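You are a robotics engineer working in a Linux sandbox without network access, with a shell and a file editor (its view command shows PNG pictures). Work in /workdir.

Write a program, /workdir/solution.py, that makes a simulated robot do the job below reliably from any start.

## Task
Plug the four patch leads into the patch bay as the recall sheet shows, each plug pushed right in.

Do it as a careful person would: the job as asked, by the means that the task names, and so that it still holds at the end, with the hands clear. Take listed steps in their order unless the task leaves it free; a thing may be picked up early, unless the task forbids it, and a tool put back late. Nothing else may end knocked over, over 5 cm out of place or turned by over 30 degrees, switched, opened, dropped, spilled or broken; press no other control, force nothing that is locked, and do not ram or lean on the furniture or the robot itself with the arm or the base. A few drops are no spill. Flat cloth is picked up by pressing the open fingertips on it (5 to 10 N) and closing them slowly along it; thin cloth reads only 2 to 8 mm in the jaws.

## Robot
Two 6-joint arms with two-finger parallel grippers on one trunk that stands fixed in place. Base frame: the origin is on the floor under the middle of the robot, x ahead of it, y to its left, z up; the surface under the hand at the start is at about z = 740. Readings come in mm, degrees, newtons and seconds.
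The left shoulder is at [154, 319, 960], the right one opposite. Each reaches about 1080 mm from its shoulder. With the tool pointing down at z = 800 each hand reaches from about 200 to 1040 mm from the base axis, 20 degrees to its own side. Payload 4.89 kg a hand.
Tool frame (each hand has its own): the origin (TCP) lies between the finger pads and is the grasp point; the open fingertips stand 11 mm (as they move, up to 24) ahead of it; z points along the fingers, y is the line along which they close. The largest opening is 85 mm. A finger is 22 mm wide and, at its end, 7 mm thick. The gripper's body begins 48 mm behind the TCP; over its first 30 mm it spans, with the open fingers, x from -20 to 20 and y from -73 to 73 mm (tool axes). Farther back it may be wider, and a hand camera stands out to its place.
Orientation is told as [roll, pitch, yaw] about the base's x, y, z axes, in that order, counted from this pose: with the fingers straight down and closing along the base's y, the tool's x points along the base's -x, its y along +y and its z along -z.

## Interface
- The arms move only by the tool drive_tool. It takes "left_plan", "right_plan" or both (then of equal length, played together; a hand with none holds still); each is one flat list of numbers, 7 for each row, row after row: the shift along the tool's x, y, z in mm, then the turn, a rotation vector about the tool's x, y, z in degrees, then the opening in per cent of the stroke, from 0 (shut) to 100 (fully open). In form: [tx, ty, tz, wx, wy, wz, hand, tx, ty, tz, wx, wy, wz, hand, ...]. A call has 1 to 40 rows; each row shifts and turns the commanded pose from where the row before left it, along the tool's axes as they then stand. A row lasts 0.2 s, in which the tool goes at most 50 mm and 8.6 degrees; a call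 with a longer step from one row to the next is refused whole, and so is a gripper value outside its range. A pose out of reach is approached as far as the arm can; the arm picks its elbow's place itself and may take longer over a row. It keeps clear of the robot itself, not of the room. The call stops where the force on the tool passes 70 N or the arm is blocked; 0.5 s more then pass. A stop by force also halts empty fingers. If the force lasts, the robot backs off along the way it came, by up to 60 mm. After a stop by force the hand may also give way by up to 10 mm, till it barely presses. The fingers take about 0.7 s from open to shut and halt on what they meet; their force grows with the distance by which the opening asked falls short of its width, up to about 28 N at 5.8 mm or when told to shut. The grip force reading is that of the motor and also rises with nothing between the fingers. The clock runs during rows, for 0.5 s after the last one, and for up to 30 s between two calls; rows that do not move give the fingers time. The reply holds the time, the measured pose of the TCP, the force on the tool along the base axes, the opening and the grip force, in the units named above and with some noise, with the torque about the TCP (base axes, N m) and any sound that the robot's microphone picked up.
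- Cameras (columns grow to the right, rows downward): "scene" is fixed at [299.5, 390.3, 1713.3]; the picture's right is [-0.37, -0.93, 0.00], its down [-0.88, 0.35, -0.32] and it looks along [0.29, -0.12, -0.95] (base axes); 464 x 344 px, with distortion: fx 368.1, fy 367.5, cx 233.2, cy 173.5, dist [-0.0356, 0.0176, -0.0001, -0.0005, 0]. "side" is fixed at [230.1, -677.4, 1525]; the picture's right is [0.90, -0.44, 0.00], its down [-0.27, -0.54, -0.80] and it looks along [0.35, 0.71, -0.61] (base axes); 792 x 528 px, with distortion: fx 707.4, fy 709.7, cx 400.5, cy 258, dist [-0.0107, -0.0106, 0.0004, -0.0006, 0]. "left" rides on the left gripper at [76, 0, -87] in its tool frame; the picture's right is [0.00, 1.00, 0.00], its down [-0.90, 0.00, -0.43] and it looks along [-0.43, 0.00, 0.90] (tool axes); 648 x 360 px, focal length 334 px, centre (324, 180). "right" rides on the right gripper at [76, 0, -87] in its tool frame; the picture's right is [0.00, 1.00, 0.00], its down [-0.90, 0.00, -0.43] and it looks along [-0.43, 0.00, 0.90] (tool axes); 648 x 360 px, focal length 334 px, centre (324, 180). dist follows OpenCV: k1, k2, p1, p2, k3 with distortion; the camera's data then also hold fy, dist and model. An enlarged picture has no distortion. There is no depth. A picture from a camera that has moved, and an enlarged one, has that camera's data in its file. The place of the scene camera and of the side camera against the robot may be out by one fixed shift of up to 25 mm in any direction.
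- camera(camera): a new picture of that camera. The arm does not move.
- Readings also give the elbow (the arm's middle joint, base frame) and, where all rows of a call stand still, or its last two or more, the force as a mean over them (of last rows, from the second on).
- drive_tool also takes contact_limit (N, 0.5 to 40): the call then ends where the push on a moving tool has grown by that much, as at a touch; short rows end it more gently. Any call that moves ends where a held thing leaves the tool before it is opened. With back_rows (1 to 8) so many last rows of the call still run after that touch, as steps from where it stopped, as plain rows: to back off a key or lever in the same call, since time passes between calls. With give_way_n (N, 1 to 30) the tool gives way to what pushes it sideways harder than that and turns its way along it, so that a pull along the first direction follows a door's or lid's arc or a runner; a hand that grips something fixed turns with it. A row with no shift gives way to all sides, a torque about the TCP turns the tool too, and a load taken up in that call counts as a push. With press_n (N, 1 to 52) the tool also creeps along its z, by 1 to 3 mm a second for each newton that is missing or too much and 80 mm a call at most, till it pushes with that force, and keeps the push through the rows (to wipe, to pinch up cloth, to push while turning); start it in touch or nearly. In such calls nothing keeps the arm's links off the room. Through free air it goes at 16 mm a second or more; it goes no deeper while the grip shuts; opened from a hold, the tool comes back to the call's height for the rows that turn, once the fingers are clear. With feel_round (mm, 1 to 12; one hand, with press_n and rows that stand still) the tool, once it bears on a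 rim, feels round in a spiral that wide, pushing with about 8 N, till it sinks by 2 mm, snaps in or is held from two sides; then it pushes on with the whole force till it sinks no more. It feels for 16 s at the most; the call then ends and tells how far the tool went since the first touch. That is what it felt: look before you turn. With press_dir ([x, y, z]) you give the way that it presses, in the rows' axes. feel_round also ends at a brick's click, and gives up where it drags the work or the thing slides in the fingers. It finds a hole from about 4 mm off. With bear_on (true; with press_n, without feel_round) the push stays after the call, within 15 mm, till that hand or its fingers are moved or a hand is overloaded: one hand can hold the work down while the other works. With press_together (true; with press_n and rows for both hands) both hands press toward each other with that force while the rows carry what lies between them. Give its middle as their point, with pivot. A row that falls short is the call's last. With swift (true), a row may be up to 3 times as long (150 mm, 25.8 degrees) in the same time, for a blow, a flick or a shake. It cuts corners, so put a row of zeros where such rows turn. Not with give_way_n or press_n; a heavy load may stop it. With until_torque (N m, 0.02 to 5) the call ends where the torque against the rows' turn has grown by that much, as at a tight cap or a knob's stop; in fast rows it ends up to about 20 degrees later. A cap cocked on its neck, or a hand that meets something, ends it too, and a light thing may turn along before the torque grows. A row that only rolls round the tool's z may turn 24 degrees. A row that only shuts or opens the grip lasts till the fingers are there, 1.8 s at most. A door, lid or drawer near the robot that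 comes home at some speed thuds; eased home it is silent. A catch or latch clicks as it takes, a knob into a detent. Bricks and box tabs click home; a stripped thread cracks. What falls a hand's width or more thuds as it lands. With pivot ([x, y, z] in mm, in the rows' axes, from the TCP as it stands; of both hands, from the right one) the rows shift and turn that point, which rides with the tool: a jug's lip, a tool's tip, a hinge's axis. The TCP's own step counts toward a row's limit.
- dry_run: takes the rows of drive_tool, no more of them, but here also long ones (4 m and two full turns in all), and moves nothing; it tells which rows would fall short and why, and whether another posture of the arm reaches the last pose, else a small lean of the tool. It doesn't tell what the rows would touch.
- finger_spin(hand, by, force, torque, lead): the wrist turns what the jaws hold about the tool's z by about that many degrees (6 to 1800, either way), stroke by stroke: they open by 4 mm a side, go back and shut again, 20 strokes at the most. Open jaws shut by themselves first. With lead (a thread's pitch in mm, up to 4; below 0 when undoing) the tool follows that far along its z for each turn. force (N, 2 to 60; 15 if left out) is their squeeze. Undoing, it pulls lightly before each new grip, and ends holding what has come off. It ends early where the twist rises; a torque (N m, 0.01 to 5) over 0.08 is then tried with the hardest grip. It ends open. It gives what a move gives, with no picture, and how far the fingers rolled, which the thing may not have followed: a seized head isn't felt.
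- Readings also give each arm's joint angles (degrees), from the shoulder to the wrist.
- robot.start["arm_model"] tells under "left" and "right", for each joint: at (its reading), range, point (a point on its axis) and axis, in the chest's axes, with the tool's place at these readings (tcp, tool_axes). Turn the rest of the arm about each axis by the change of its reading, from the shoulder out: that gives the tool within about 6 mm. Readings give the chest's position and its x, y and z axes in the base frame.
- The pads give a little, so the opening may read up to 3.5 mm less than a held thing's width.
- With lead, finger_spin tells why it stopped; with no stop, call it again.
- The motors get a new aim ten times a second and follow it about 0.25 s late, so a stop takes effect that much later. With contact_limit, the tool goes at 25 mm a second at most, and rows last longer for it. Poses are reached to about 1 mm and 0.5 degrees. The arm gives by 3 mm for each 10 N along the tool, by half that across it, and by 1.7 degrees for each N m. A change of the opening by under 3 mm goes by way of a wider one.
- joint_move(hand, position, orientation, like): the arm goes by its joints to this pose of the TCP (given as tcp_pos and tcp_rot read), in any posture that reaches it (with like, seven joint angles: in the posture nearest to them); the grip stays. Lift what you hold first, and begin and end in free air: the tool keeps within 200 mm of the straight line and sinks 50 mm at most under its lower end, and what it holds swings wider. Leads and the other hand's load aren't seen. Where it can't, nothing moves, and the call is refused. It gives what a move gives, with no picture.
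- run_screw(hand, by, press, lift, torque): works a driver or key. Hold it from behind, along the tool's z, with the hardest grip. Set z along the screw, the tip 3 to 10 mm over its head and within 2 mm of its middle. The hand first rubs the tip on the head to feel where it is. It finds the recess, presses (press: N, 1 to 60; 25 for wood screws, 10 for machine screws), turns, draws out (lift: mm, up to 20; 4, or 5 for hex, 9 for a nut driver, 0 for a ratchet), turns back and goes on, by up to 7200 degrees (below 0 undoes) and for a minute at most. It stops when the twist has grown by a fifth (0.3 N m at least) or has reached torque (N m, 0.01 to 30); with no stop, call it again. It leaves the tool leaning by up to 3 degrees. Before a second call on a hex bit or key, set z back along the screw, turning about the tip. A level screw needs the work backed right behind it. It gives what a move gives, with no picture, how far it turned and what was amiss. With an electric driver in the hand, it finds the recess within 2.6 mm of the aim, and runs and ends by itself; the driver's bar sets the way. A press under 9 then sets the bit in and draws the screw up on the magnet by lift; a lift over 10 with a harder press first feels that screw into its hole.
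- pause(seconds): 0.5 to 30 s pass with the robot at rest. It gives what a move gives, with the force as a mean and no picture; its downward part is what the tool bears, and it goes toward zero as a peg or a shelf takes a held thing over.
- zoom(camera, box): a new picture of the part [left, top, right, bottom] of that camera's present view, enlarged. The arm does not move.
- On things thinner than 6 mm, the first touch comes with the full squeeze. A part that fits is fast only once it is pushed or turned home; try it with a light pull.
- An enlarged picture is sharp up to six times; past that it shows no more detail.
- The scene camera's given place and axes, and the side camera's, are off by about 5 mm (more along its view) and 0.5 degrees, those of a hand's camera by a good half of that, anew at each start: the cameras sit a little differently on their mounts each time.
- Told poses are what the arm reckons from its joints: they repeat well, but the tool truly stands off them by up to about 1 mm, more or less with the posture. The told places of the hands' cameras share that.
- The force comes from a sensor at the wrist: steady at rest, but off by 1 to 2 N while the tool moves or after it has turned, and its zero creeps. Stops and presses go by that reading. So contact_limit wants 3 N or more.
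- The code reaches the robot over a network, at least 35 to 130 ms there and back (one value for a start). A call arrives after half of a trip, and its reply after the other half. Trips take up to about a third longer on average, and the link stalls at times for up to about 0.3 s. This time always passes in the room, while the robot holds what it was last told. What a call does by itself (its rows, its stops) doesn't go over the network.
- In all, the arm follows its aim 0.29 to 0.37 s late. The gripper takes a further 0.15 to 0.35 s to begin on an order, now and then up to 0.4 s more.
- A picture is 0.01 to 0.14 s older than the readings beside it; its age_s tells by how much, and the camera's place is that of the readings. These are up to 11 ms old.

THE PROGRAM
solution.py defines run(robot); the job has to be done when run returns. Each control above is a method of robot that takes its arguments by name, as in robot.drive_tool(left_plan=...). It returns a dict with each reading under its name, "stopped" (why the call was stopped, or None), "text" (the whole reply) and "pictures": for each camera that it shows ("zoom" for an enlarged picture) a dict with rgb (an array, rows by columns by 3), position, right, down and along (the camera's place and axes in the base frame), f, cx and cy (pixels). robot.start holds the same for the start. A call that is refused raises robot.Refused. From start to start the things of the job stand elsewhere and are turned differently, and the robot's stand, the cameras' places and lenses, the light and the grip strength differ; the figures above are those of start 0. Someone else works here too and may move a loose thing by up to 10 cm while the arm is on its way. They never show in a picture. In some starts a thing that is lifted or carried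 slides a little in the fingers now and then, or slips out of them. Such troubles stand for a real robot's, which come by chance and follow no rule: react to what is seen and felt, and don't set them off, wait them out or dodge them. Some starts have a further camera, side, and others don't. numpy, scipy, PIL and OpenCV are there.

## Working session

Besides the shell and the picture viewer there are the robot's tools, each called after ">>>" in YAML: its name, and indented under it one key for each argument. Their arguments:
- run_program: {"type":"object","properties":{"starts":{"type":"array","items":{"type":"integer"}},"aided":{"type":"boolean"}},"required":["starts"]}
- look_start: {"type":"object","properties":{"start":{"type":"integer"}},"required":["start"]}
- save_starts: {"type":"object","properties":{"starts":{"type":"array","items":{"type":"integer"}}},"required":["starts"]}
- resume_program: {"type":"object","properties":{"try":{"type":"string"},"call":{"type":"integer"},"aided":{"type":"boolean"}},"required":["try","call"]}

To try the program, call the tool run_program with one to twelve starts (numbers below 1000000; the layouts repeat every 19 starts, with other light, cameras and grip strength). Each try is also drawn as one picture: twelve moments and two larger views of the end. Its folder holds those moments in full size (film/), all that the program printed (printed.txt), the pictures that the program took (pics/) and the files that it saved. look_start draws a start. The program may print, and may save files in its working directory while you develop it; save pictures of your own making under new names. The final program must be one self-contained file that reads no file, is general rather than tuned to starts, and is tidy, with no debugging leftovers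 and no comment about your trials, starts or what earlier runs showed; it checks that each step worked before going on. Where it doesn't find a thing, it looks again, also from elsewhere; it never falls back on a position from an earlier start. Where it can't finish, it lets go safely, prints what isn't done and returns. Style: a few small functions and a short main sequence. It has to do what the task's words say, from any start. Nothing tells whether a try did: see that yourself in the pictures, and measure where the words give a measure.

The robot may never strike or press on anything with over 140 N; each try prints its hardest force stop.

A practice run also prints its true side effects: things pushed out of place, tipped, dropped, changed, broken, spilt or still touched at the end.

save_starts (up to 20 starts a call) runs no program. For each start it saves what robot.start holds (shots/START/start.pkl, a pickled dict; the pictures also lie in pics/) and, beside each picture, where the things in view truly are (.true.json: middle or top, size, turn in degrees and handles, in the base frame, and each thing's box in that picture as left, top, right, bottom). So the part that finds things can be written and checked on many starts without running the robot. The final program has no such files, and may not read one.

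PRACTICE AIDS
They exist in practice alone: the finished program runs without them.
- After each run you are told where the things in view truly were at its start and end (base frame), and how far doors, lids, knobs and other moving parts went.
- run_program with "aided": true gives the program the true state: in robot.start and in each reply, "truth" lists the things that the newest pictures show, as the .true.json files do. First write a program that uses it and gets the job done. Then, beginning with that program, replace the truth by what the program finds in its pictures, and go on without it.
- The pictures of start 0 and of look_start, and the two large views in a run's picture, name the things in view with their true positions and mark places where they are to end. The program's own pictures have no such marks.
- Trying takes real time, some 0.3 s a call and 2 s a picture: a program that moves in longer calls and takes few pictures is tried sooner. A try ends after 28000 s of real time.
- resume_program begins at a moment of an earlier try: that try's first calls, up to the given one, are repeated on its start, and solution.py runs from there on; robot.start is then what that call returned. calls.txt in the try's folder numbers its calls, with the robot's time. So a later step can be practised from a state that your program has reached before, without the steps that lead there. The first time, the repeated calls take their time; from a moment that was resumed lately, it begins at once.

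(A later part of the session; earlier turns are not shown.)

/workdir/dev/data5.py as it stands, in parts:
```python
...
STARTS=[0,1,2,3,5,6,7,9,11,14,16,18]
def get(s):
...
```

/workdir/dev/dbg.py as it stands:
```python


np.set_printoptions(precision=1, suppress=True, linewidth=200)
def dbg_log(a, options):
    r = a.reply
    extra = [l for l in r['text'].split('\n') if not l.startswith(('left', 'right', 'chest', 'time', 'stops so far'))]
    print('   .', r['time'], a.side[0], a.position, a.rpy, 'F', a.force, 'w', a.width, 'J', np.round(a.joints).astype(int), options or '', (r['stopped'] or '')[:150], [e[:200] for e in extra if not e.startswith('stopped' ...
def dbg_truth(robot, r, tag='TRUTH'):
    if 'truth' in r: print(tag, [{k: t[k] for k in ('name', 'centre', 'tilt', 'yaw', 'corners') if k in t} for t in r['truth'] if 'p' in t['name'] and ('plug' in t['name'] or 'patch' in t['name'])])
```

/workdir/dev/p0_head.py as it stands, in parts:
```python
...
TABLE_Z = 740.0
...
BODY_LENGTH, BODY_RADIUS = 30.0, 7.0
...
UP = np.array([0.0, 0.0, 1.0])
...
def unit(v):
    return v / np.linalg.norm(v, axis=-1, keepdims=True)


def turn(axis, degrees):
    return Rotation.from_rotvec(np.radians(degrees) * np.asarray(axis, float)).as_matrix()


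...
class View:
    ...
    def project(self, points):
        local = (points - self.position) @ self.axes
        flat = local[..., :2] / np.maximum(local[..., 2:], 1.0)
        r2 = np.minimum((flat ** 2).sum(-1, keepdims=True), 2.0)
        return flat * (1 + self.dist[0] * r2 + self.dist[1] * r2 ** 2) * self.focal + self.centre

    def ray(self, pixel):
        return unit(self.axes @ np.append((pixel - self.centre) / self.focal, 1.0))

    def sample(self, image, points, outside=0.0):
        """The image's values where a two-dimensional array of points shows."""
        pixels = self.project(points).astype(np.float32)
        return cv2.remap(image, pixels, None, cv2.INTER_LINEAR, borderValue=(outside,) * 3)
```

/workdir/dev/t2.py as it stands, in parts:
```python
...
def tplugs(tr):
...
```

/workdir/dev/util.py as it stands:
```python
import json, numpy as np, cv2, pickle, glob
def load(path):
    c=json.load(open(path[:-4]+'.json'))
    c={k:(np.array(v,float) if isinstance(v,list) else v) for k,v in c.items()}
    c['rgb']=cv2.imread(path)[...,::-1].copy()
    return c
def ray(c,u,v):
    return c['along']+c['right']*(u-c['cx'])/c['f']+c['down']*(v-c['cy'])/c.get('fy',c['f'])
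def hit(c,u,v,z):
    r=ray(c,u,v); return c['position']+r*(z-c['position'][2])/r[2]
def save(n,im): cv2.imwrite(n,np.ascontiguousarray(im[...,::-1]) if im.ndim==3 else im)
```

```bash
cd /workdir/dev; cat > p3_see.py <<'EOF'


# ---------------------------------------------------------------- finding the leads

# Colours as (log red/green, log green/blue), counted from the white of the bay's labels.
LEAD_TINTS = {"red": (0.98, 0.02), "yellow": (0.25, 0.93), "blue": (-0.33, -0.57), "green": (-0.61, 0.43)}
OTHER_TINTS = [(0.0, 0.0), (-0.04, -0.13), (0.27, 0.28), (0.42, 0.40), (0.50, 0.20)]


def tint(rgb):
    logs = np.log(np.asarray(rgb, np.float32) + 8)
    return logs[..., :2] - logs[..., 1:]


def label_white(view, bay):
    strips = bay.grid([-49, -38.5, 38.5, 49], np.arange(-90, 90, 2.0))
    return np.median(tint(view.sample(view.rgb, strips)).reshape(-1, 2), axis=0)


def colour_masks(rgb, white):
    """For each lead, how surely each pixel has its colour (0 to 1)."""
    tints = tint(cv2.GaussianBlur(rgb.astype(np.float32), (0, 0), 0.7)) - np.float32(white)
    far = [np.linalg.norm(tints - np.float32(t), axis=-1) for t in [*LEAD_TINTS.values(), *OTHER_TINTS]]
    return {colour: np.clip(0.5 + (np.min(far[:k] + far[k + 1:], axis=0) - far[k]) / 0.3, 0, 1)
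            for k, colour in enumerate(LEAD_TINTS)}


class Plug:
    """The middle of a plug's body and the way its pin points."""

    def __init__(self, colour, centre, way, quality=1.0):
        self.colour, self.quality = colour, quality
        self.centre, self.way = np.array(centre, float), unit(np.array(way, float))

    def at(self, along):
        return self.centre + np.multiply.outer(along, self.way)

    def __repr__(self):
        return f"<{self.colour} {np.round(self.centre, 1)} {np.round(self.way * 100)} q{self.quality:.2f}>"


def outline_distance(eye, rays, plug, first, last, radius):
    """By how many mm each ray passes a stretch of the plug's axis of that radius; below 0 it hits."""
    offset = eye - plug.centre
    start, slope = offset @ plug.way, rays @ plug.way
    side, drift = offset - start * plug.way, rays - slope[:, None] * plug.way
    nearest = -(drift @ side) / np.maximum((drift ** 2).sum(-1), 1e-9)
    slope = np.where(abs(slope) < 1e-6, 1e-6, slope)
    ends = np.sort([(first - start) / slope, (last - start) / slope], axis=0)
    depth = np.clip(nearest, ends[0], ends[1])
    across = np.linalg.norm(side + depth[:, None] * drift, axis=-1) - radius
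    along = abs(start + nearest * slope - (first + last) / 2) - (last - first) / 2
    reach = np.sqrt(np.maximum(radius ** 2 - ((side + nearest[:, None] * drift) ** 2).sum(-1), 0))
    lean = np.linalg.norm(drift, axis=-1)
    beyond = along * lean - reach * abs(slope)
    flank = np.linalg.norm(side + nearest[:, None] * drift, axis=-1) - radius
    return np.maximum(flank, np.minimum(beyond, np.where(across > 0, across, beyond)))


class Patch:
    """The pixels of one view around a plug, to hold the plug's outline against."""

    def __init__(self, view, plug, size=32.0):
        scale = view.focal[0] / max((plug.centre - view.position) @ view.axes[:, 2], 50.0)
        span = np.arange(-size * scale, size * scale, max(1, round(scale * 0.6)))
        disc = np.stack(np.meshgrid(span, span), -1).reshape(-1, 2)
        pixels = np.round(disc[np.linalg.norm(disc, axis=1) < size * scale] + view.project(plug.centre))
        pixels = pixels[((pixels >= 0) & (pixels < view.rgb.shape[1::-1])).all(1)].astype(int)
        pixels = pixels[view.clear[pixels[:, 1], pixels[:, 0]] > 0]
        self.eye, self.rays = view.position, view.ray(pixels)
        self.seen = view.masks[plug.colour][pixels[:, 1], pixels[:, 0]]
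        self.blur = max(0.6 / scale, 0.3)

    def distances(self, plug):
        return (outline_distance(self.eye, self.rays, plug, -BODY_LENGTH / 2, BODY_LENGTH / 2, BODY_RADIUS),
                outline_distance(self.eye, self.rays, plug, -BODY_LENGTH / 2 - 13, 0.0, 3.3))

    def misfit(self, plug):
        distance = np.minimum(*self.distances(plug))
        return (0.5 - 0.5 * np.tanh(distance / (2 * self.blur)) - self.seen) * self.blur

    def quality(self, plug):
        """How well the colour fills the body and shuns its flanks and pin; None if out of view."""
        body, tail = self.distances(plug)
        pin = outline_distance(self.eye, self.rays, plug, 0.0, BODY_LENGTH / 2 + 14, 3.0)
        inside, around = body < -1.2, (body > 1.5) & (body < 4.5) & (tail > 1.5)
        if inside.sum() < 12 or around.sum() < 12:
            return None
        share = lambda part, otherwise: self.seen[part].mean() if part.any() else otherwise
        return (self.seen[inside].mean() - self.seen[around].mean()
                - 0.3 * share((pin < 0) & (body > 1.5), 0) - 0.3 * (1 - share((tail < -1.5) & (body > 1.5), 1)))


def plug_quality(patches, plug):
    scores = sorted(q for q in (patch.quality(plug) for patch in patches) if q is not None)
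    return float(np.mean(scores[len(scores) > 2:])) if len(scores) >= min(2, len(patches)) else 0.0


def fit_plug(views, guess):
    """The pose near guess whose outline fits the colour in all the views."""
    patches = [Patch(view, guess) for view in views]
    across = np.linalg.svd(guess.way[None])[2][1:]
    posed = lambda x: Plug(guess.colour, guess.centre + x[:3], guess.way + x[3:] @ across / 15)

    def misfit(x):
        plug = posed(x)
        sunk = np.maximum(TABLE_Z + BODY_RADIUS - 1.5 - plug.at([-15, 15])[:, 2], 0)
        return np.concatenate([patch.misfit(plug) for patch in patches] + [2 * sunk, 0.02 * x])

    plug = posed(least_squares(misfit, np.zeros(5), x_scale=5.0, max_nfev=20, ftol=1e-3).x)
    plug.quality = plug_quality(patches, plug)
    return plug


def plug_near(views, colour, point):
    """The plug that best explains a thick spot of colour, trying every way that it may point."""
    patches = [Patch(view, Plug(colour, point, UP), 24.0) for view in views]
    ways = [turn(UP, a) @ turn([0, 1, 0], b)[:, 0] for b in (0, 30, 60, -30) for a in range(0, 360, 20)]
    way = max(ways, key=lambda w: plug_quality(patches, Plug(colour, point, w)))
    plug = fit_plug(views, Plug(colour, point, way))
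    return max((fit_plug(views, Plug(colour, plug.centre, sign * plug.way)) for sign in (1, -1)),
               key=lambda p: p.quality)


def scan(views, bay):
    """The plugs that the views show, and for each colour the points of space that its lead fills."""
    x, y, z = np.meshgrid(np.arange(-360, 160, 4.0), np.arange(-300, 500, 4.0), np.arange(4, 190, 4.0), indexing="ij")
    grid = np.float32(np.stack([x + bay.origin[0], y + bay.origin[1], z + TABLE_Z], -1).reshape(len(x), -1, 3))
    pixels = [view.project(grid).astype(np.float32) for view in views]
    pick = lambda image, at: cv2.remap(image, at, None, cv2.INTER_NEAREST)
    shown = [pick(view.clear, at) for view, at in zip(views, pixels)]
    count = sum(shown)
    plugs, clouds = [], {}
    for colour in LEAD_TINTS:
        filled, thick = 0, 0
        for view, at, visible in zip(views, pixels, shown):
            mask = np.uint8(view.masks[colour] > 0.5)
            mm = (view.position[2] - TABLE_Z) / view.focal[0]
            width = cv2.distanceTransform(mask, cv2.DIST_L2, 5) * mm
            slab = cv2.dilate(np.uint8(width > 12), np.ones((int(40 / mm),) * 2, np.uint8))
            filled = filled + pick(cv2.dilate(mask, np.ones((2, 2), np.uint8)) * (1 - slab), at) * visible
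            thick = thick + pick(np.clip(width - 2.5, 0, 3) * (1 - slab), at) * visible
        clouds[colour] = grid[(count >= 3) & (filled == count)]
        score = np.where(count >= 2, thick / (count + 0.5), 0)
        spots, score = grid[score > 1.3], score[score > 1.3]
        found = []
        for _ in range(8):
            if len(found) == 2 or not len(spots):
                break
            spot = spots[score.argmax()]
            plug = plug_near(views, colour, spot)
            stay = np.linalg.norm(spots - spot, axis=1) > 14
            if plug.quality > 0.55 and all(np.linalg.norm(plug.centre - p.centre) > 10 for p in found):
                found.append(plug)
                for view in views:
                    stay &= outline_distance(view.position, unit(spots - view.position), plug, -20, 15, 9) > 0
            elif DBG: print('   rejected', plug, score.max())
            spots, score = spots[stay], score[stay]
        plugs += found
    return plugs, clouds
EOF
python3 - <<'EOF'
s=open('p0_head.py').read()
s=s.replace('''    def ray(self, pixel):
        return unit(self.axes @ np.append((pixel - self.centre) / self.focal, 1.0))
''','''    def ray(self, pixels):
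        flat = (pixels - self.centre) / self.focal
        return unit(flat @ self.axes[:, :2].T + self.axes[:, 2])
''')
open('p0_head.py','w').write(s)
EOF
echo "DBG=True" >> dbg.py
cat p0_head.py p1_bay.py p2_arm.py p3_see.py dbg.py > lib.py; cat > t3.py <<'EOF'
from t2 import *
import time
np.set_printoptions(precision=1,suppress=True,linewidth=200)
ims=[]
for s in STARTS:
    bay,V,tr=get(s)
    white=label_white(V[0],bay)
    W=[V[0]]+V[5:]
    for v in W:
        v.masks=colour_masks(v.rgb,white); v.clear=np.ones((360,648),np.uint8); v.clear[222:,:215]=0; v.clear[222:,432:]=0
    t=time.time(); plugs,cl=scan(W,bay); t=time.time()-t
    out=[]
    for col,c,d in tplugs(tr):
        c=c-9*d; m=[p for p in plugs if p.colour==col and np.linalg.norm(p.centre-c)<12]
        out.append(f'{col[0]}:'+('%.1f/%.0f/%.2f'%(np.linalg.norm(m[0].centre-c),np.degrees(np.arccos(m[0].way@d)),m[0].quality) if m else '--'))
        if m: plugs.remove(m[0])
    print(s,round(t,1),' '.join(out),'extra',plugs)
    if s in (0,2,7,16):
        for v in (V[0],V[5]):
            o=v.rgb*0.35
            for col,rgb in dict(red=(255,0,0),yellow=(255,255,0),blue=(40,90,255),green=(0,255,0)).items(): o=o+v.masks[col][...,None]*np.array(rgb)*.65
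            ims.append(np.uint8(np.clip(o,0,255)))
save('m.png',cv2.resize(np.vstack([np.hstack(ims[i:i+2]) for i in range(0,8,2)]),None,fx=.8,fy=.8))
EOF
python3 t3.py | cut -c1-220 | grep -v rejected
```

```text
0 8.8 r:3.0/1/0.98 r:2.9/1/0.98 y:-- y:-- b:-- b:1.3/1/1.00 g:3.5/9/1.00 g:2.7/9/1.00 extra [<blue [592.4 235.5 757.7] [-47.  -4.  88.] q0.67>]
1 7.4 r:2.0/1/0.99 r:1.5/6/0.98 y:-- y:-- b:2.0/1/0.99 b:1.6/4/0.98 g:-- g:-- extra [<green [486.6 119.1 766.6] [ 23. -43. -87.] q0.79>, <green [531.1 112.3 766.6] [ 32. -47. -82.] q0.79>]
2 9.5 r:3.7/1/0.97 r:3.8/1/0.95 y:2.0/3/0.98 y:-- b:1.4/1/0.99 b:1.3/1/0.99 g:1.0/2/1.00 g:2.3/10/0.99 extra []
3 9.8 r:2.6/1/0.99 r:3.1/2/0.99 y:-- y:-- b:2.6/0/0.98 b:2.2/1/1.00 g:2.5/1/1.00 g:2.1/3/1.00 extra []
5 10.4 r:4.0/2/0.93 r:4.8/3/0.98 y:3.0/1/0.93 y:2.4/1/0.91 b:0.8/3/0.93 b:1.0/1/0.94 g:0.8/7/0.98 g:0.9/5/0.99 extra []
6 10.1 r:2.6/1/0.99 r:3.2/1/0.98 y:4.1/2/0.96 y:3.1/0/0.97 b:0.4/4/1.00 b:11.3/131/0.71 g:-- g:2.1/2/1.00 extra [<green [547.  155.9 758. ] [ 35. -42. -84.] q0.75>]
7 11.1 r:1.9/2/0.99 r:2.2/2/0.99 y:3.5/3/0.93 y:3.2/2/0.93 b:2.7/1/1.00 b:2.5/1/0.99 g:3.4/4/1.00 g:3.5/9/0.98 extra []
9 10.2 r:2.4/2/0.99 r:1.9/1/1.00 y:4.6/2/0.79 y:-- b:1.4/2/1.00 b:2.2/3/1.00 g:1.7/0/1.00 g:-- extra [<green [653.   45.7 765.9] [-38.  42.  83.] q0.76>]
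11 11.7 r:3.0/1/0.98 r:3.3/1/0.98 y:5.9/1/0.94 y:-- b:1.6/4/1.00 b:2.0/2/1.00 g:11.6/1/0.79 g:1.9/2/1.00 extra [<yellow [719.5 441.6 747.7] [-98.   9.  16.] q0.59>]
14 11.9 r:2.9/1/0.99 r:2.9/2/0.99 y:-- y:4.7/25/0.95 b:2.5/2/0.97 b:2.9/1/0.96 g:1.5/1/1.00 g:11.3/62/1.00 extra []
16 13.8 r:2.9/0/0.99 r:2.1/0/1.00 y:2.4/0/0.98 y:-- b:5.8/29/0.83 b:-- g:1.6/2/1.00 g:1.6/2/1.00 extra [<blue [611.4 305.8 746.4] [ 64. -77.   6.] q0.85>]
18 12.5 r:3.2/2/0.99 r:3.1/1/0.99 y:2.4/1/0.87 y:-- b:1.8/1/1.00 b:1.8/1/0.99 g:1.3/2/1.00 g:1.6/2/1.00 extra []
```

View /workdir/dev/m.png

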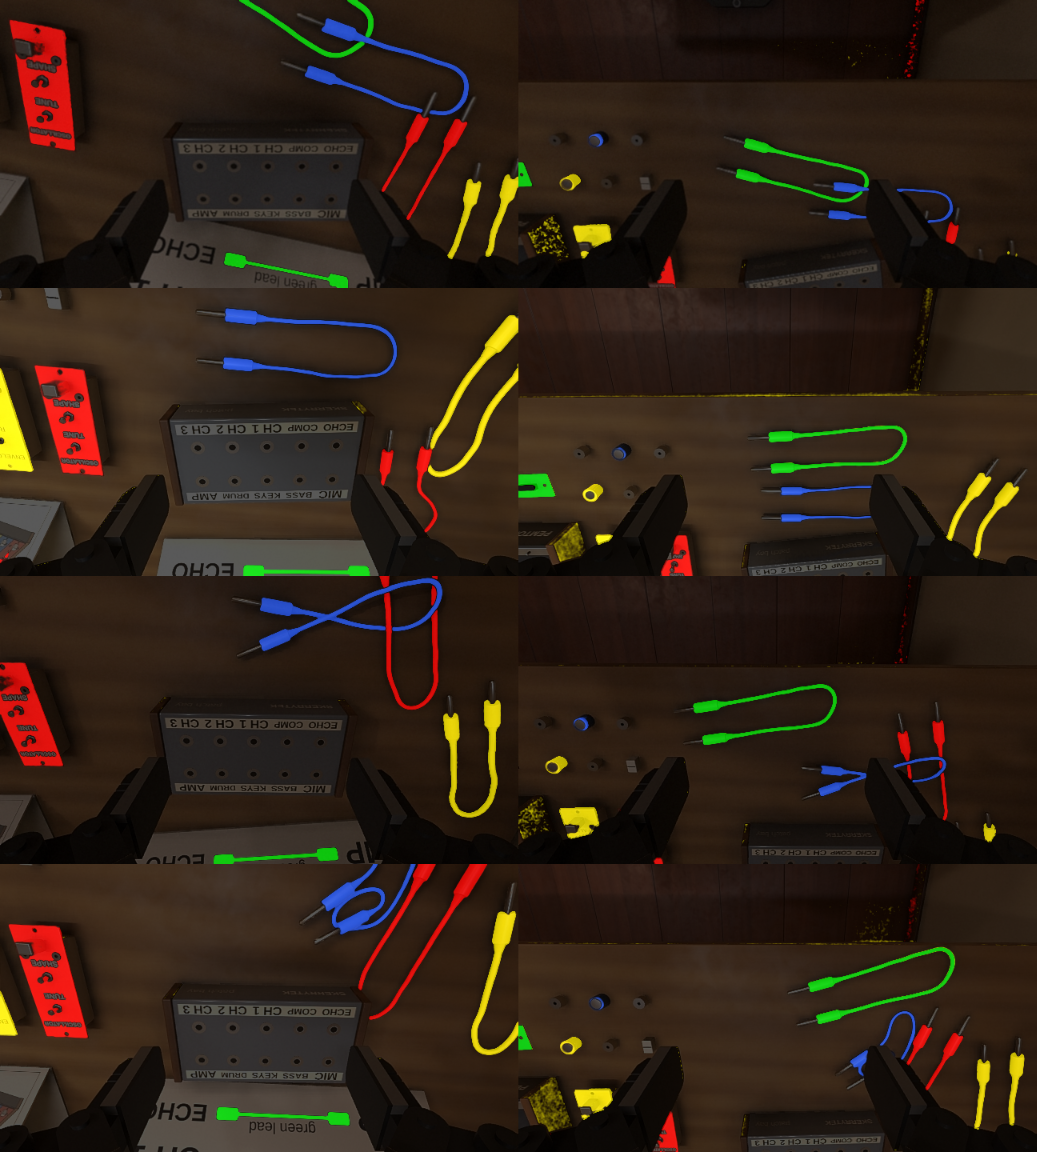

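```bash
cd /workdir; ls; ls dev runs; cat dev/p0_head.py dev/p1_bay.py
```

```text
dev
pics
runs
shots
solution.py
start0
dev:
base.py
data5.py
dbg.py
geo1.py
geo2.py
lib.py
m.png
mont.py
p0_head.py
p1_bay.py
p2_arm.py
p3_see.py
scenes0.png
scenes1.png
t1.py
t2.py
t3.py
util.py

runs:
002_start0
003_start0
004_start0
005_start0
005_start1
005_start11
005_start14
005_start16
005_start18
005_start2
005_start3
005_start5
005_start6
005_start7
005_start9
"""Plugs four patch leads into the patch bay as the recall sheet shows, with the left hand."""
import cv2
import numpy as np
from scipy.optimize import least_squares, minimize
from scipy.spatial.transform import Rotation

# What the recall sheet says, and the bay's labels (back row, front row; left to right).
SHEET = {"red": ("MIC", "COMP"), "yellow": ("BASS", "CH 3"),
         "blue": ("KEYS", "CH 1"), "green": ("AMP", "ECHO")}
LABELS = ["MIC", "BASS", "KEYS", "DRUM", "AMP", "ECHO", "COMP", "CH 1", "CH 2", "CH 3"]

# Sizes in mm. The bay's frame lies in the middle of its panel: x to the back, y to the left.
TABLE_Z = 740.0
BAY_HALF = np.array([56.0, 110.0])
BAY_HEIGHT = 50.0
JACKS = np.array([[x, y, 0.0] for x in (22, -22) for y in (74, 37, 0, -37, -74)])
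PIN_LENGTH, PIN_RADIUS = 30.0, 3.2
BODY_LENGTH, BODY_RADIUS = 30.0, 7.0
CAMERA = np.array([76.0, 0.0, -87.0])
UP = np.array([0.0, 0.0, 1.0])
TOOL_DOWN = np.diag([-1.0, 1.0, -1.0])


# ---------------------------------------------------------------- geometry

def unit(v):
    return v / np.linalg.norm(v, axis=-1, keepdims=True)


def turn(axis, degrees):
    return Rotation.from_rotvec(np.radians(degrees) * np.asarray(axis, float)).as_matrix()


def tool_axes(rpy):
    return Rotation.from_euler("xyz", rpy, degrees=True).as_matrix() @ TOOL_DOWN


def tool_rpy(axes):
    return Rotation.from_matrix(axes @ TOOL_DOWN).as_euler("xyz", degrees=True)


class Frame:
    """A level frame, given by its origin and its turn about the vertical."""

    def __init__(self, origin, yaw):
        self.origin, self.yaw, self.axes = np.array(origin, float), float(yaw), turn(UP, yaw)

    def to_base(self, points):
        return self.origin + np.asarray(points, float) @ self.axes.T

    def from_base(self, points):
        return (np.asarray(points, float) - self.origin) @ self.axes

    def grid(self, xs, ys):
        x, y = np.meshgrid(xs, ys, indexing="ij")
        return self.to_base(np.stack([x, y, 0 * x], -1))


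class View:
    """A picture with its camera; mount is a correction (shift, turn) in the camera's axes."""

    def __init__(self, picture, mount=np.zeros(6)):
        self.picture, self.rgb = picture, picture["rgb"]
        axes = np.column_stack([picture[k] for k in ("right", "down", "along")])
        self.position = np.asarray(picture["position"], float) + axes @ mount[:3]
        self.axes = axes @ turn(mount[3:], 1.0)
        self.focal = np.array([picture["f"], picture.get("fy", picture["f"])])
        self.centre = np.array([picture["cx"], picture["cy"]]) - 0.5
        self.dist = picture.get("dist", (0.0, 0.0))

    def project(self, points):
        local = (points - self.position) @ self.axes
        flat = local[..., :2] / np.maximum(local[..., 2:], 1.0)
        r2 = np.minimum((flat ** 2).sum(-1, keepdims=True), 2.0)
        return flat * (1 + self.dist[0] * r2 + self.dist[1] * r2 ** 2) * self.focal + self.centre

    def ray(self, pixels):
        flat = (pixels - self.centre) / self.focal
        return unit(flat @ self.axes[:, :2].T + self.axes[:, 2])

    def sample(self, image, points, outside=0.0):
        """The image's values where a two-dimensional array of points shows."""
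        pixels = self.project(points).astype(np.float32)
        return cv2.remap(image, pixels, None, cv2.INTER_LINEAR, borderValue=(outside,) * 3)


# ---------------------------------------------------------------- finding the bay

def bay_pattern(step):
    """The bay from above as two layers: brightness, and blue against red."""
    x, y = np.meshgrid(np.arange(-60, 61, step), np.arange(-114, 115, step), indexing="ij")
    panel = (abs(x) < 54) & (abs(y) < 100)
    strips = (abs(abs(x) - 43.5) < 6.5) & (abs(y) < 94)
    holes = np.hypot(x[..., None] - JACKS[:, 0], y[..., None] - JACKS[:, 1]).min(-1) < 3.6
    layers = [0.3 * panel + 0.6 * strips - 1.0 * holes, 1.0 * (panel & ~strips) + 0.5 * strips]
    return [cv2.GaussianBlur(np.float32(layer), (0, 0), 0.7) for layer in layers]


def spot_bay(view, centre, reach):
    """The best match of the bay within reach of centre, and how good it is (up to 1)."""
    step = 2.0
    pattern, span = bay_pattern(step), np.arange(-reach - 114, reach + 115, step)
    logs = np.log(view.rgb.astype(np.float32) + 8)
    layers = [logs[..., 1], logs[..., 2] - logs[..., 0]]
    grain = np.float32(np.indices((len(span), len(span))).sum(0) % 2) * 0.06  # blank areas must not match
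    best = (None, -1.0)
    for yaw in np.arange(-60, 61, 3):
        frame = Frame([centre[0], centre[1], TABLE_Z + BAY_HEIGHT], yaw)
        grid = frame.grid(span, span)
        score = sum(cv2.matchTemplate(view.sample(a - a.mean(), grid) + grain, b, cv2.TM_CCOEFF_NORMED)
                    for a, b in zip(layers, pattern)) / 2
        i, j = np.unravel_index(score.argmax(), score.shape)
        if score[i, j] > best[1]:
            best = (Frame(frame.to_base([span[i] + 60, span[j] + 114, 0]), yaw), float(score[i, j]))
    return best


def spot_holes(view, bay, reach):
    """Pixels of the free jacks, each sought within reach of where bay puts it."""
    step = 0.25
    span = np.arange(-reach - 6, reach + 6.1, step)
    radius = np.hypot(*np.meshgrid(*[np.arange(-6, 6.1, step)] * 2))
    disc = cv2.GaussianBlur(np.float32(radius > 3.4), (0, 0), 2.5)
    grey = np.log(view.rgb.astype(np.float32).mean(-1) + 20)
    found = {}
    for k, jack in enumerate(JACKS):
        frame = Frame(bay.to_base(jack), bay.yaw)
        patch = view.sample(grey, frame.grid(span, span), 4.0) - 4.0
        score = cv2.matchTemplate(patch, disc, cv2.TM_CCOEFF_NORMED, mask=np.float32(radius < 6))
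        score = np.nan_to_num(score, nan=0, posinf=0, neginf=0)
        i, j = np.unravel_index(score.argmax(), score.shape)
        if score[i, j] > 0.8 and 0 < min(i, j) and max(i, j) < len(score) - 1:
            around = np.maximum(score - score[i, j] + 0.03, 0)
            offset = (np.indices(score.shape) * around).sum((1, 2)) / around.sum() * step - reach
            found[k] = view.project(frame.to_base([*offset, 0]))
    return found


def calibrate(pictures, bay):
    """The bay's pose and the hand camera's mount that explain the jacks in all pictures."""
    seen = []
    for picture in pictures:
        view = View(picture)
        near, score = spot_bay(view, bay.origin, 30)
        if score > 0.45:
            seen.append((picture, spot_holes(view, near, 5)))
    seen = [(p, holes) for p, holes in seen if len(holes) >= 4]
    if len(seen) < 4:
        return None

    def misfit(x):
        jacks = Frame(x[:3], x[3]).to_base(JACKS)
        errors = [(View(p, x[4:]).project(jacks[list(h)]) - list(h.values())).ravel() for p, h in seen]
        return np.concatenate(errors + [x[4:7] / 10, x[7:] / 0.6])

    fit = least_squares(misfit, [*bay.origin, bay.yaw, 0, 0, 0, 0, 0, 0], loss="soft_l1", f_scale=0.5)
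    print("DBG calib", np.round(fit.x, 2), [len(h) for _, h in seen], np.median(abs(fit.fun)), np.std(fit.fun))
    return (Frame(fit.x[:3], fit.x[3]), fit.x[4:]) if np.median(abs(fit.fun)) < 1.0 else None
```

```bash
cd /workdir; cat dev/p2_arm.py dev/p3_see.py dev/dbg.py dev/mont.py dev/data5.py dev/t3.py
```

```text
# ---------------------------------------------------------------- the arms

class Arm:
    """One arm. Moves start from the measured pose; orientations are [roll, pitch, yaw]."""

    def __init__(self, robot, side):
        self.robot, self.side, self.mount = robot, side, np.zeros(6)
        self.take(robot.start)
        self.opening = self.width

    def take(self, reply):
        self.reply = reply
        self.position = np.array(reply[self.side + "_tcp_pos"], float)
        self.rpy = np.array(reply[self.side + "_tcp_rot"], float)
        self.axes = tool_axes(self.rpy)
        self.force = np.array(reply[self.side + "_force"], float)
        self.width = reply[self.side + "_gripper_width"]
        self.joints = np.array(reply[self.side + "_joint angles"], float)

    def drive(self, rows, **options):
        """Runs the rows; tells whether they ran to their end."""
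        percent = float(np.clip(self.opening / 0.85, 0, 100))
        for first in range(0, len(rows), 40):
            plan = [float(x) for row in rows[first:first + 40] for x in (*row, percent)]
            self.take(self.robot.drive_tool(**{self.side + "_plan": plan}, **options))
            dbg_log(self, options)
            if self.reply["stopped"]:
                return False
        return True

    def follow(self, poses, rest=1, **options):
        rows, position, axes = [], self.position, self.axes
        for point, rpy in poses:
            turned = tool_axes(rpy)
            spin = Rotation.from_matrix(axes.T @ turned).as_rotvec(degrees=True)
            rows.append([*axes.T @ (point - position), *spin])
            position, axes = point, turned
        return self.drive(rows + [[0] * 6] * rest, **options)

    def move(self, position, rpy=None, step=35.0, pivot=np.zeros(3), **options):
        rpy = self.rpy if rpy is None else rpy
        return self.follow(between((self.position, self.rpy), (position, rpy), step, pivot), **options)

    def grip(self, opening):
        self.opening = opening
        self.drive([[0] * 6] * 2)

    def look(self, box=None):
        if box is None:
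            return View(self.robot.camera(camera=self.side)["pictures"][self.side], self.mount)
        return View(self.robot.zoom(camera=self.side, box=box)["pictures"]["zoom"], self.mount)


def between(start, end, step, pivot=np.zeros(3)):
    """Poses, one a row, that take the tool point pivot along a straight line."""
    (p0, r0), (p1, r1) = [(np.asarray(p, float), np.asarray(r, float)) for p, r in (start, end)]
    a, b = p0 + tool_axes(r0) @ pivot, p1 + tool_axes(r1) @ pivot
    count = int(np.ceil(max(np.linalg.norm(b - a) / step, np.linalg.norm(r1 - r0) / min(7.0, step / 3), 1)))
    shares = np.arange(1, count + 1) / count
    return [(a + (b - a) * t - tool_axes(r0 + (r1 - r0) * t) @ pivot, r0 + (r1 - r0) * t) for t in shares]


def viewpoint(target, distance, rpy, above=0.0):
    """The tool pose whose camera sees target from that far, so many degrees above its axis."""
    angle = np.radians(25.5 + above)
    sight = np.array([-np.sin(angle), 0, np.cos(angle)])
    return np.asarray(target) - tool_axes(rpy) @ (CAMERA + sight * distance), np.array(rpy, float)


# ---------------------------------------------------------------- finding the leads

# Colours as (log red/green, log green/blue), counted from the white of the bay's labels.
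LEAD_TINTS = {"red": (0.98, 0.02), "yellow": (0.25, 0.93), "blue": (-0.33, -0.57), "green": (-0.61, 0.43)}
OTHER_TINTS = [(0.0, 0.0), (-0.04, -0.13), (0.27, 0.28), (0.42, 0.40), (0.50, 0.20)]


def tint(rgb):
    logs = np.log(np.asarray(rgb, np.float32) + 8)
    return logs[..., :2] - logs[..., 1:]


def label_white(view, bay):
    strips = bay.grid([-49, -38.5, 38.5, 49], np.arange(-90, 90, 2.0))
    return np.median(tint(view.sample(view.rgb, strips)).reshape(-1, 2), axis=0)


def colour_masks(rgb, white):
    """For each lead, how surely each pixel has its colour (0 to 1)."""
    tints = tint(cv2.GaussianBlur(rgb.astype(np.float32), (0, 0), 0.7)) - np.float32(white)
    far = [np.linalg.norm(tints - np.float32(t), axis=-1) for t in [*LEAD_TINTS.values(), *OTHER_TINTS]]
    return {colour: np.clip(0.5 + (np.min(far[:k] + far[k + 1:], axis=0) - far[k]) / 0.3, 0, 1)
            for k, colour in enumerate(LEAD_TINTS)}


class Plug:
    """The middle of a plug's body and the way its pin points."""

    def __init__(self, colour, centre, way, quality=1.0):
        self.colour, self.quality = colour, quality
        self.centre, self.way = np.array(centre, float), unit(np.array(way, float))

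    def at(self, along):
        return self.centre + np.multiply.outer(along, self.way)

    def __repr__(self):
        return f"<{self.colour} {np.round(self.centre, 1)} {np.round(self.way * 100)} q{self.quality:.2f}>"


def outline_distance(eye, rays, plug, first, last, radius):
    """By how many mm each ray passes a stretch of the plug's axis of that radius; below 0 it hits."""
    offset = eye - plug.centre
    start, slope = offset @ plug.way, rays @ plug.way
    side, drift = offset - start * plug.way, rays - slope[:, None] * plug.way
    nearest = -(drift @ side) / np.maximum((drift ** 2).sum(-1), 1e-9)
    slope = np.where(abs(slope) < 1e-6, 1e-6, slope)
    ends = np.sort([(first - start) / slope, (last - start) / slope], axis=0)
    depth = np.clip(nearest, ends[0], ends[1])
    across = np.linalg.norm(side + depth[:, None] * drift, axis=-1) - radius
    along = abs(start + nearest * slope - (first + last) / 2) - (last - first) / 2
    reach = np.sqrt(np.maximum(radius ** 2 - ((side + nearest[:, None] * drift) ** 2).sum(-1), 0))
    lean = np.linalg.norm(drift, axis=-1)
    beyond = along * lean - reach * abs(slope)
    flank = np.linalg.norm(side + nearest[:, None] * drift, axis=-1) - radius
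    return np.maximum(flank, np.minimum(beyond, np.where(across > 0, across, beyond)))


class Patch:
    """The pixels of one view around a plug, to hold the plug's outline against."""

    def __init__(self, view, plug, size=32.0):
        scale = view.focal[0] / max((plug.centre - view.position) @ view.axes[:, 2], 50.0)
        span = np.arange(-size * scale, size * scale, max(1, round(scale * 0.6)))
        disc = np.stack(np.meshgrid(span, span), -1).reshape(-1, 2)
        pixels = np.round(disc[np.linalg.norm(disc, axis=1) < size * scale] + view.project(plug.centre))
        pixels = pixels[((pixels >= 0) & (pixels < view.rgb.shape[1::-1])).all(1)].astype(int)
        pixels = pixels[view.clear[pixels[:, 1], pixels[:, 0]] > 0]
        self.eye, self.rays = view.position, view.ray(pixels)
        self.seen = view.masks[plug.colour][pixels[:, 1], pixels[:, 0]]
        self.blur = max(0.6 / scale, 0.3)

    def distances(self, plug):
        return (outline_distance(self.eye, self.rays, plug, -BODY_LENGTH / 2, BODY_LENGTH / 2, BODY_RADIUS),
                outline_distance(self.eye, self.rays, plug, -BODY_LENGTH / 2 - 13, 0.0, 3.3))

    def misfit(self, plug):
        distance = np.minimum(*self.distances(plug))
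        return (0.5 - 0.5 * np.tanh(distance / (2 * self.blur)) - self.seen) * self.blur

    def quality(self, plug):
        """How well the colour fills the body and shuns its flanks and pin; None if out of view."""
        body, tail = self.distances(plug)
        pin = outline_distance(self.eye, self.rays, plug, 0.0, BODY_LENGTH / 2 + 14, 3.0)
        inside, around = body < -1.2, (body > 1.5) & (body < 4.5) & (tail > 1.5)
        if inside.sum() < 12 or around.sum() < 12:
            return None
        share = lambda part, otherwise: self.seen[part].mean() if part.any() else otherwise
        return (self.seen[inside].mean() - self.seen[around].mean()
                - 0.3 * share((pin < 0) & (body > 1.5), 0) - 0.3 * (1 - share((tail < -1.5) & (body > 1.5), 1)))


def plug_quality(patches, plug):
    scores = sorted(q for q in (patch.quality(plug) for patch in patches) if q is not None)
    return float(np.mean(scores[len(scores) > 2:])) if len(scores) >= min(2, len(patches)) else 0.0


def fit_plug(views, guess):
    """The pose near guess whose outline fits the colour in all the views."""
    patches = [Patch(view, guess) for view in views]
    across = np.linalg.svd(guess.way[None])[2][1:]
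    posed = lambda x: Plug(guess.colour, guess.centre + x[:3], guess.way + x[3:] @ across / 15)

    def misfit(x):
        plug = posed(x)
        sunk = np.maximum(TABLE_Z + BODY_RADIUS - 1.5 - plug.at([-15, 15])[:, 2], 0)
        return np.concatenate([patch.misfit(plug) for patch in patches] + [2 * sunk, 0.02 * x])

    plug = posed(least_squares(misfit, np.zeros(5), x_scale=5.0, max_nfev=20, ftol=1e-3).x)
    plug.quality = plug_quality(patches, plug)
    return plug


def plug_near(views, colour, point):
    """The plug that best explains a thick spot of colour, trying every way that it may point."""
    patches = [Patch(view, Plug(colour, point, UP), 24.0) for view in views]
    ways = [turn(UP, a) @ turn([0, 1, 0], b)[:, 0] for b in (0, 30, 60, -30) for a in range(0, 360, 20)]
    way = max(ways, key=lambda w: plug_quality(patches, Plug(colour, point, w)))
    plug = fit_plug(views, Plug(colour, point, way))
    return max((fit_plug(views, Plug(colour, plug.centre, sign * plug.way)) for sign in (1, -1)),
               key=lambda p: p.quality)


def scan(views, bay):
    """The plugs that the views show, and for each colour the points of space that its lead fills."""
    x, y, z = np.meshgrid(np.arange(-360, 160, 4.0), np.arange(-300, 500, 4.0), np.arange(4, 190, 4.0), indexing="ij")
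    grid = np.float32(np.stack([x + bay.origin[0], y + bay.origin[1], z + TABLE_Z], -1).reshape(len(x), -1, 3))
    pixels = [view.project(grid).astype(np.float32) for view in views]
    pick = lambda image, at: cv2.remap(image, at, None, cv2.INTER_NEAREST)
    shown = [pick(view.clear, at) for view, at in zip(views, pixels)]
    count = sum(shown)
    plugs, clouds = [], {}
    for colour in LEAD_TINTS:
        filled, thick = 0, 0
        for view, at, visible in zip(views, pixels, shown):
            mask = np.uint8(view.masks[colour] > 0.5)
            mm = (view.position[2] - TABLE_Z) / view.focal[0]
            width = cv2.distanceTransform(mask, cv2.DIST_L2, 5) * mm
            slab = cv2.dilate(np.uint8(width > 12), np.ones((int(40 / mm),) * 2, np.uint8))
            filled = filled + pick(cv2.dilate(mask, np.ones((2, 2), np.uint8)) * (1 - slab), at) * visible
            thick = thick + pick(np.clip(width - 2.5, 0, 3) * (1 - slab), at) * visible
        clouds[colour] = grid[(count >= 3) & (filled == count)]
        score = np.where(count >= 2, thick / (count + 0.5), 0)
        spots, score = grid[score > 1.3], score[score > 1.3]
        found = []
        for _ in range(8):
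            if len(found) == 2 or not len(spots):
                break
            spot = spots[score.argmax()]
            plug = plug_near(views, colour, spot)
            stay = np.linalg.norm(spots - spot, axis=1) > 14
            if plug.quality > 0.55 and all(np.linalg.norm(plug.centre - p.centre) > 10 for p in found):
                found.append(plug)
                for view in views:
                    stay &= outline_distance(view.position, unit(spots - view.position), plug, -20, 15, 9) > 0
            elif DBG: print('   rejected', plug, score.max())
            spots, score = spots[stay], score[stay]
        plugs += found
    return plugs, clouds


np.set_printoptions(precision=1, suppress=True, linewidth=200)
def dbg_log(a, options):
    r = a.reply
    extra = [l for l in r['text'].split('\n') if not l.startswith(('left', 'right', 'chest', 'time', 'stops so far'))]
    print('   .', r['time'], a.side[0], a.position, a.rpy, 'F', a.force, 'w', a.width, 'J', np.round(a.joints).astype(int), options or '', (r['stopped'] or '')[:150], [e[:200] for e in extra if not e.startswith('stopped')] or '')
def dbg_truth(robot, r, tag='TRUTH'):
    if 'truth' in r: print(tag, [{k: t[k] for k in ('name', 'centre', 'tilt', 'yaw', 'corners') if k in t} for t in r['truth'] if 'p' in t['name'] and ('plug' in t['name'] or 'patch' in t['name'])])
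DBG=True
import sys,cv2,numpy as np,glob,os
# mont.py rundir cols scale names...
d=sys.argv[1]; cols=int(sys.argv[2]); sc=float(sys.argv[3]); names=sys.argv[4:]
fs=[]
for n in names: fs+=sorted(glob.glob(f'{d}/pics/{n}*.png')) or sorted(glob.glob(f'{d}/{n}*.png'))
W,H=int(648*sc),int(360*sc); ims=[]
for f in fs:
    im=cv2.imread(f); s=min(W/im.shape[1],H/im.shape[0]); im=cv2.resize(im,None,fx=s,fy=s,interpolation=cv2.INTER_AREA)
    o=np.zeros((H,W,3),np.uint8); o[:min(H,im.shape[0]),:min(W,im.shape[1])]=im[:H,:W]
    cv2.putText(o,os.path.basename(f)[:-4],(3,14),0,0.45,(0,255,255),1); ims.append(o)
while len(ims)%cols: ims.append(ims[0]*0)
cv2.imwrite('/workdir/dev/m.png',np.vstack([np.hstack(ims[i:i+cols]) for i in range(0,len(ims),cols)]))
import re,ast
from lib import *
from util import *
STARTS=[0,1,2,3,5,6,7,9,11,14,16,18]
def get(s):
    d=f'../runs/005_start{s}'
    txt=open(d+'/printed.txt').read()
    l=[x for x in txt.split('\n') if x.startswith('BAY')][0]
    v=[float(x) for x in re.findall(r'-?\d+\.\d+(?:e-?\d+)?',l)]
    bay=Frame(v[:3],v[3]); mount=np.array(v[4:])
    V=[View(load(f),mount) for f in sorted(glob.glob(d+'/pics/*_left.png'))[1:]]
    truth=ast.literal_eval([x for x in txt.split('\n') if x.startswith('TRUTH')][0][6:])
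    return bay,V,truth
from t2 import *
import time
np.set_printoptions(precision=1,suppress=True,linewidth=200)
ims=[]
for s in STARTS:
    bay,V,tr=get(s)
    white=label_white(V[0],bay)
    W=[V[0]]+V[5:]
    for v in W:
        v.masks=colour_masks(v.rgb,white); v.clear=np.ones((360,648),np.uint8); v.clear[222:,:215]=0; v.clear[222:,432:]=0
    t=time.time(); plugs,cl=scan(W,bay); t=time.time()-t
    out=[]
    for col,c,d in tplugs(tr):
        c=c-9*d; m=[p for p in plugs if p.colour==col and np.linalg.norm(p.centre-c)<12]
        out.append(f'{col[0]}:'+('%.1f/%.0f/%.2f'%(np.linalg.norm(m[0].centre-c),np.degrees(np.arccos(m[0].way@d)),m[0].quality) if m else '--'))
        if m: plugs.remove(m[0])
    print(s,round(t,1),' '.join(out),'extra',plugs)
    if s in (0,2,7,16):
        for v in (V[0],V[5]):
            o=v.rgb*0.35
            for col,rgb in dict(red=(255,0,0),yellow=(255,255,0),blue=(40,90,255),green=(0,255,0)).items(): o=o+v.masks[col][...,None]*np.array(rgb)*.65
            ims.append(np.uint8(np.clip(o,0,255)))
save('m.png',cv2.resize(np.vstack([np.hstack(ims[i:i+2]) for i in range(0,8,2)]),None,fx=.8,fy=.8))
```

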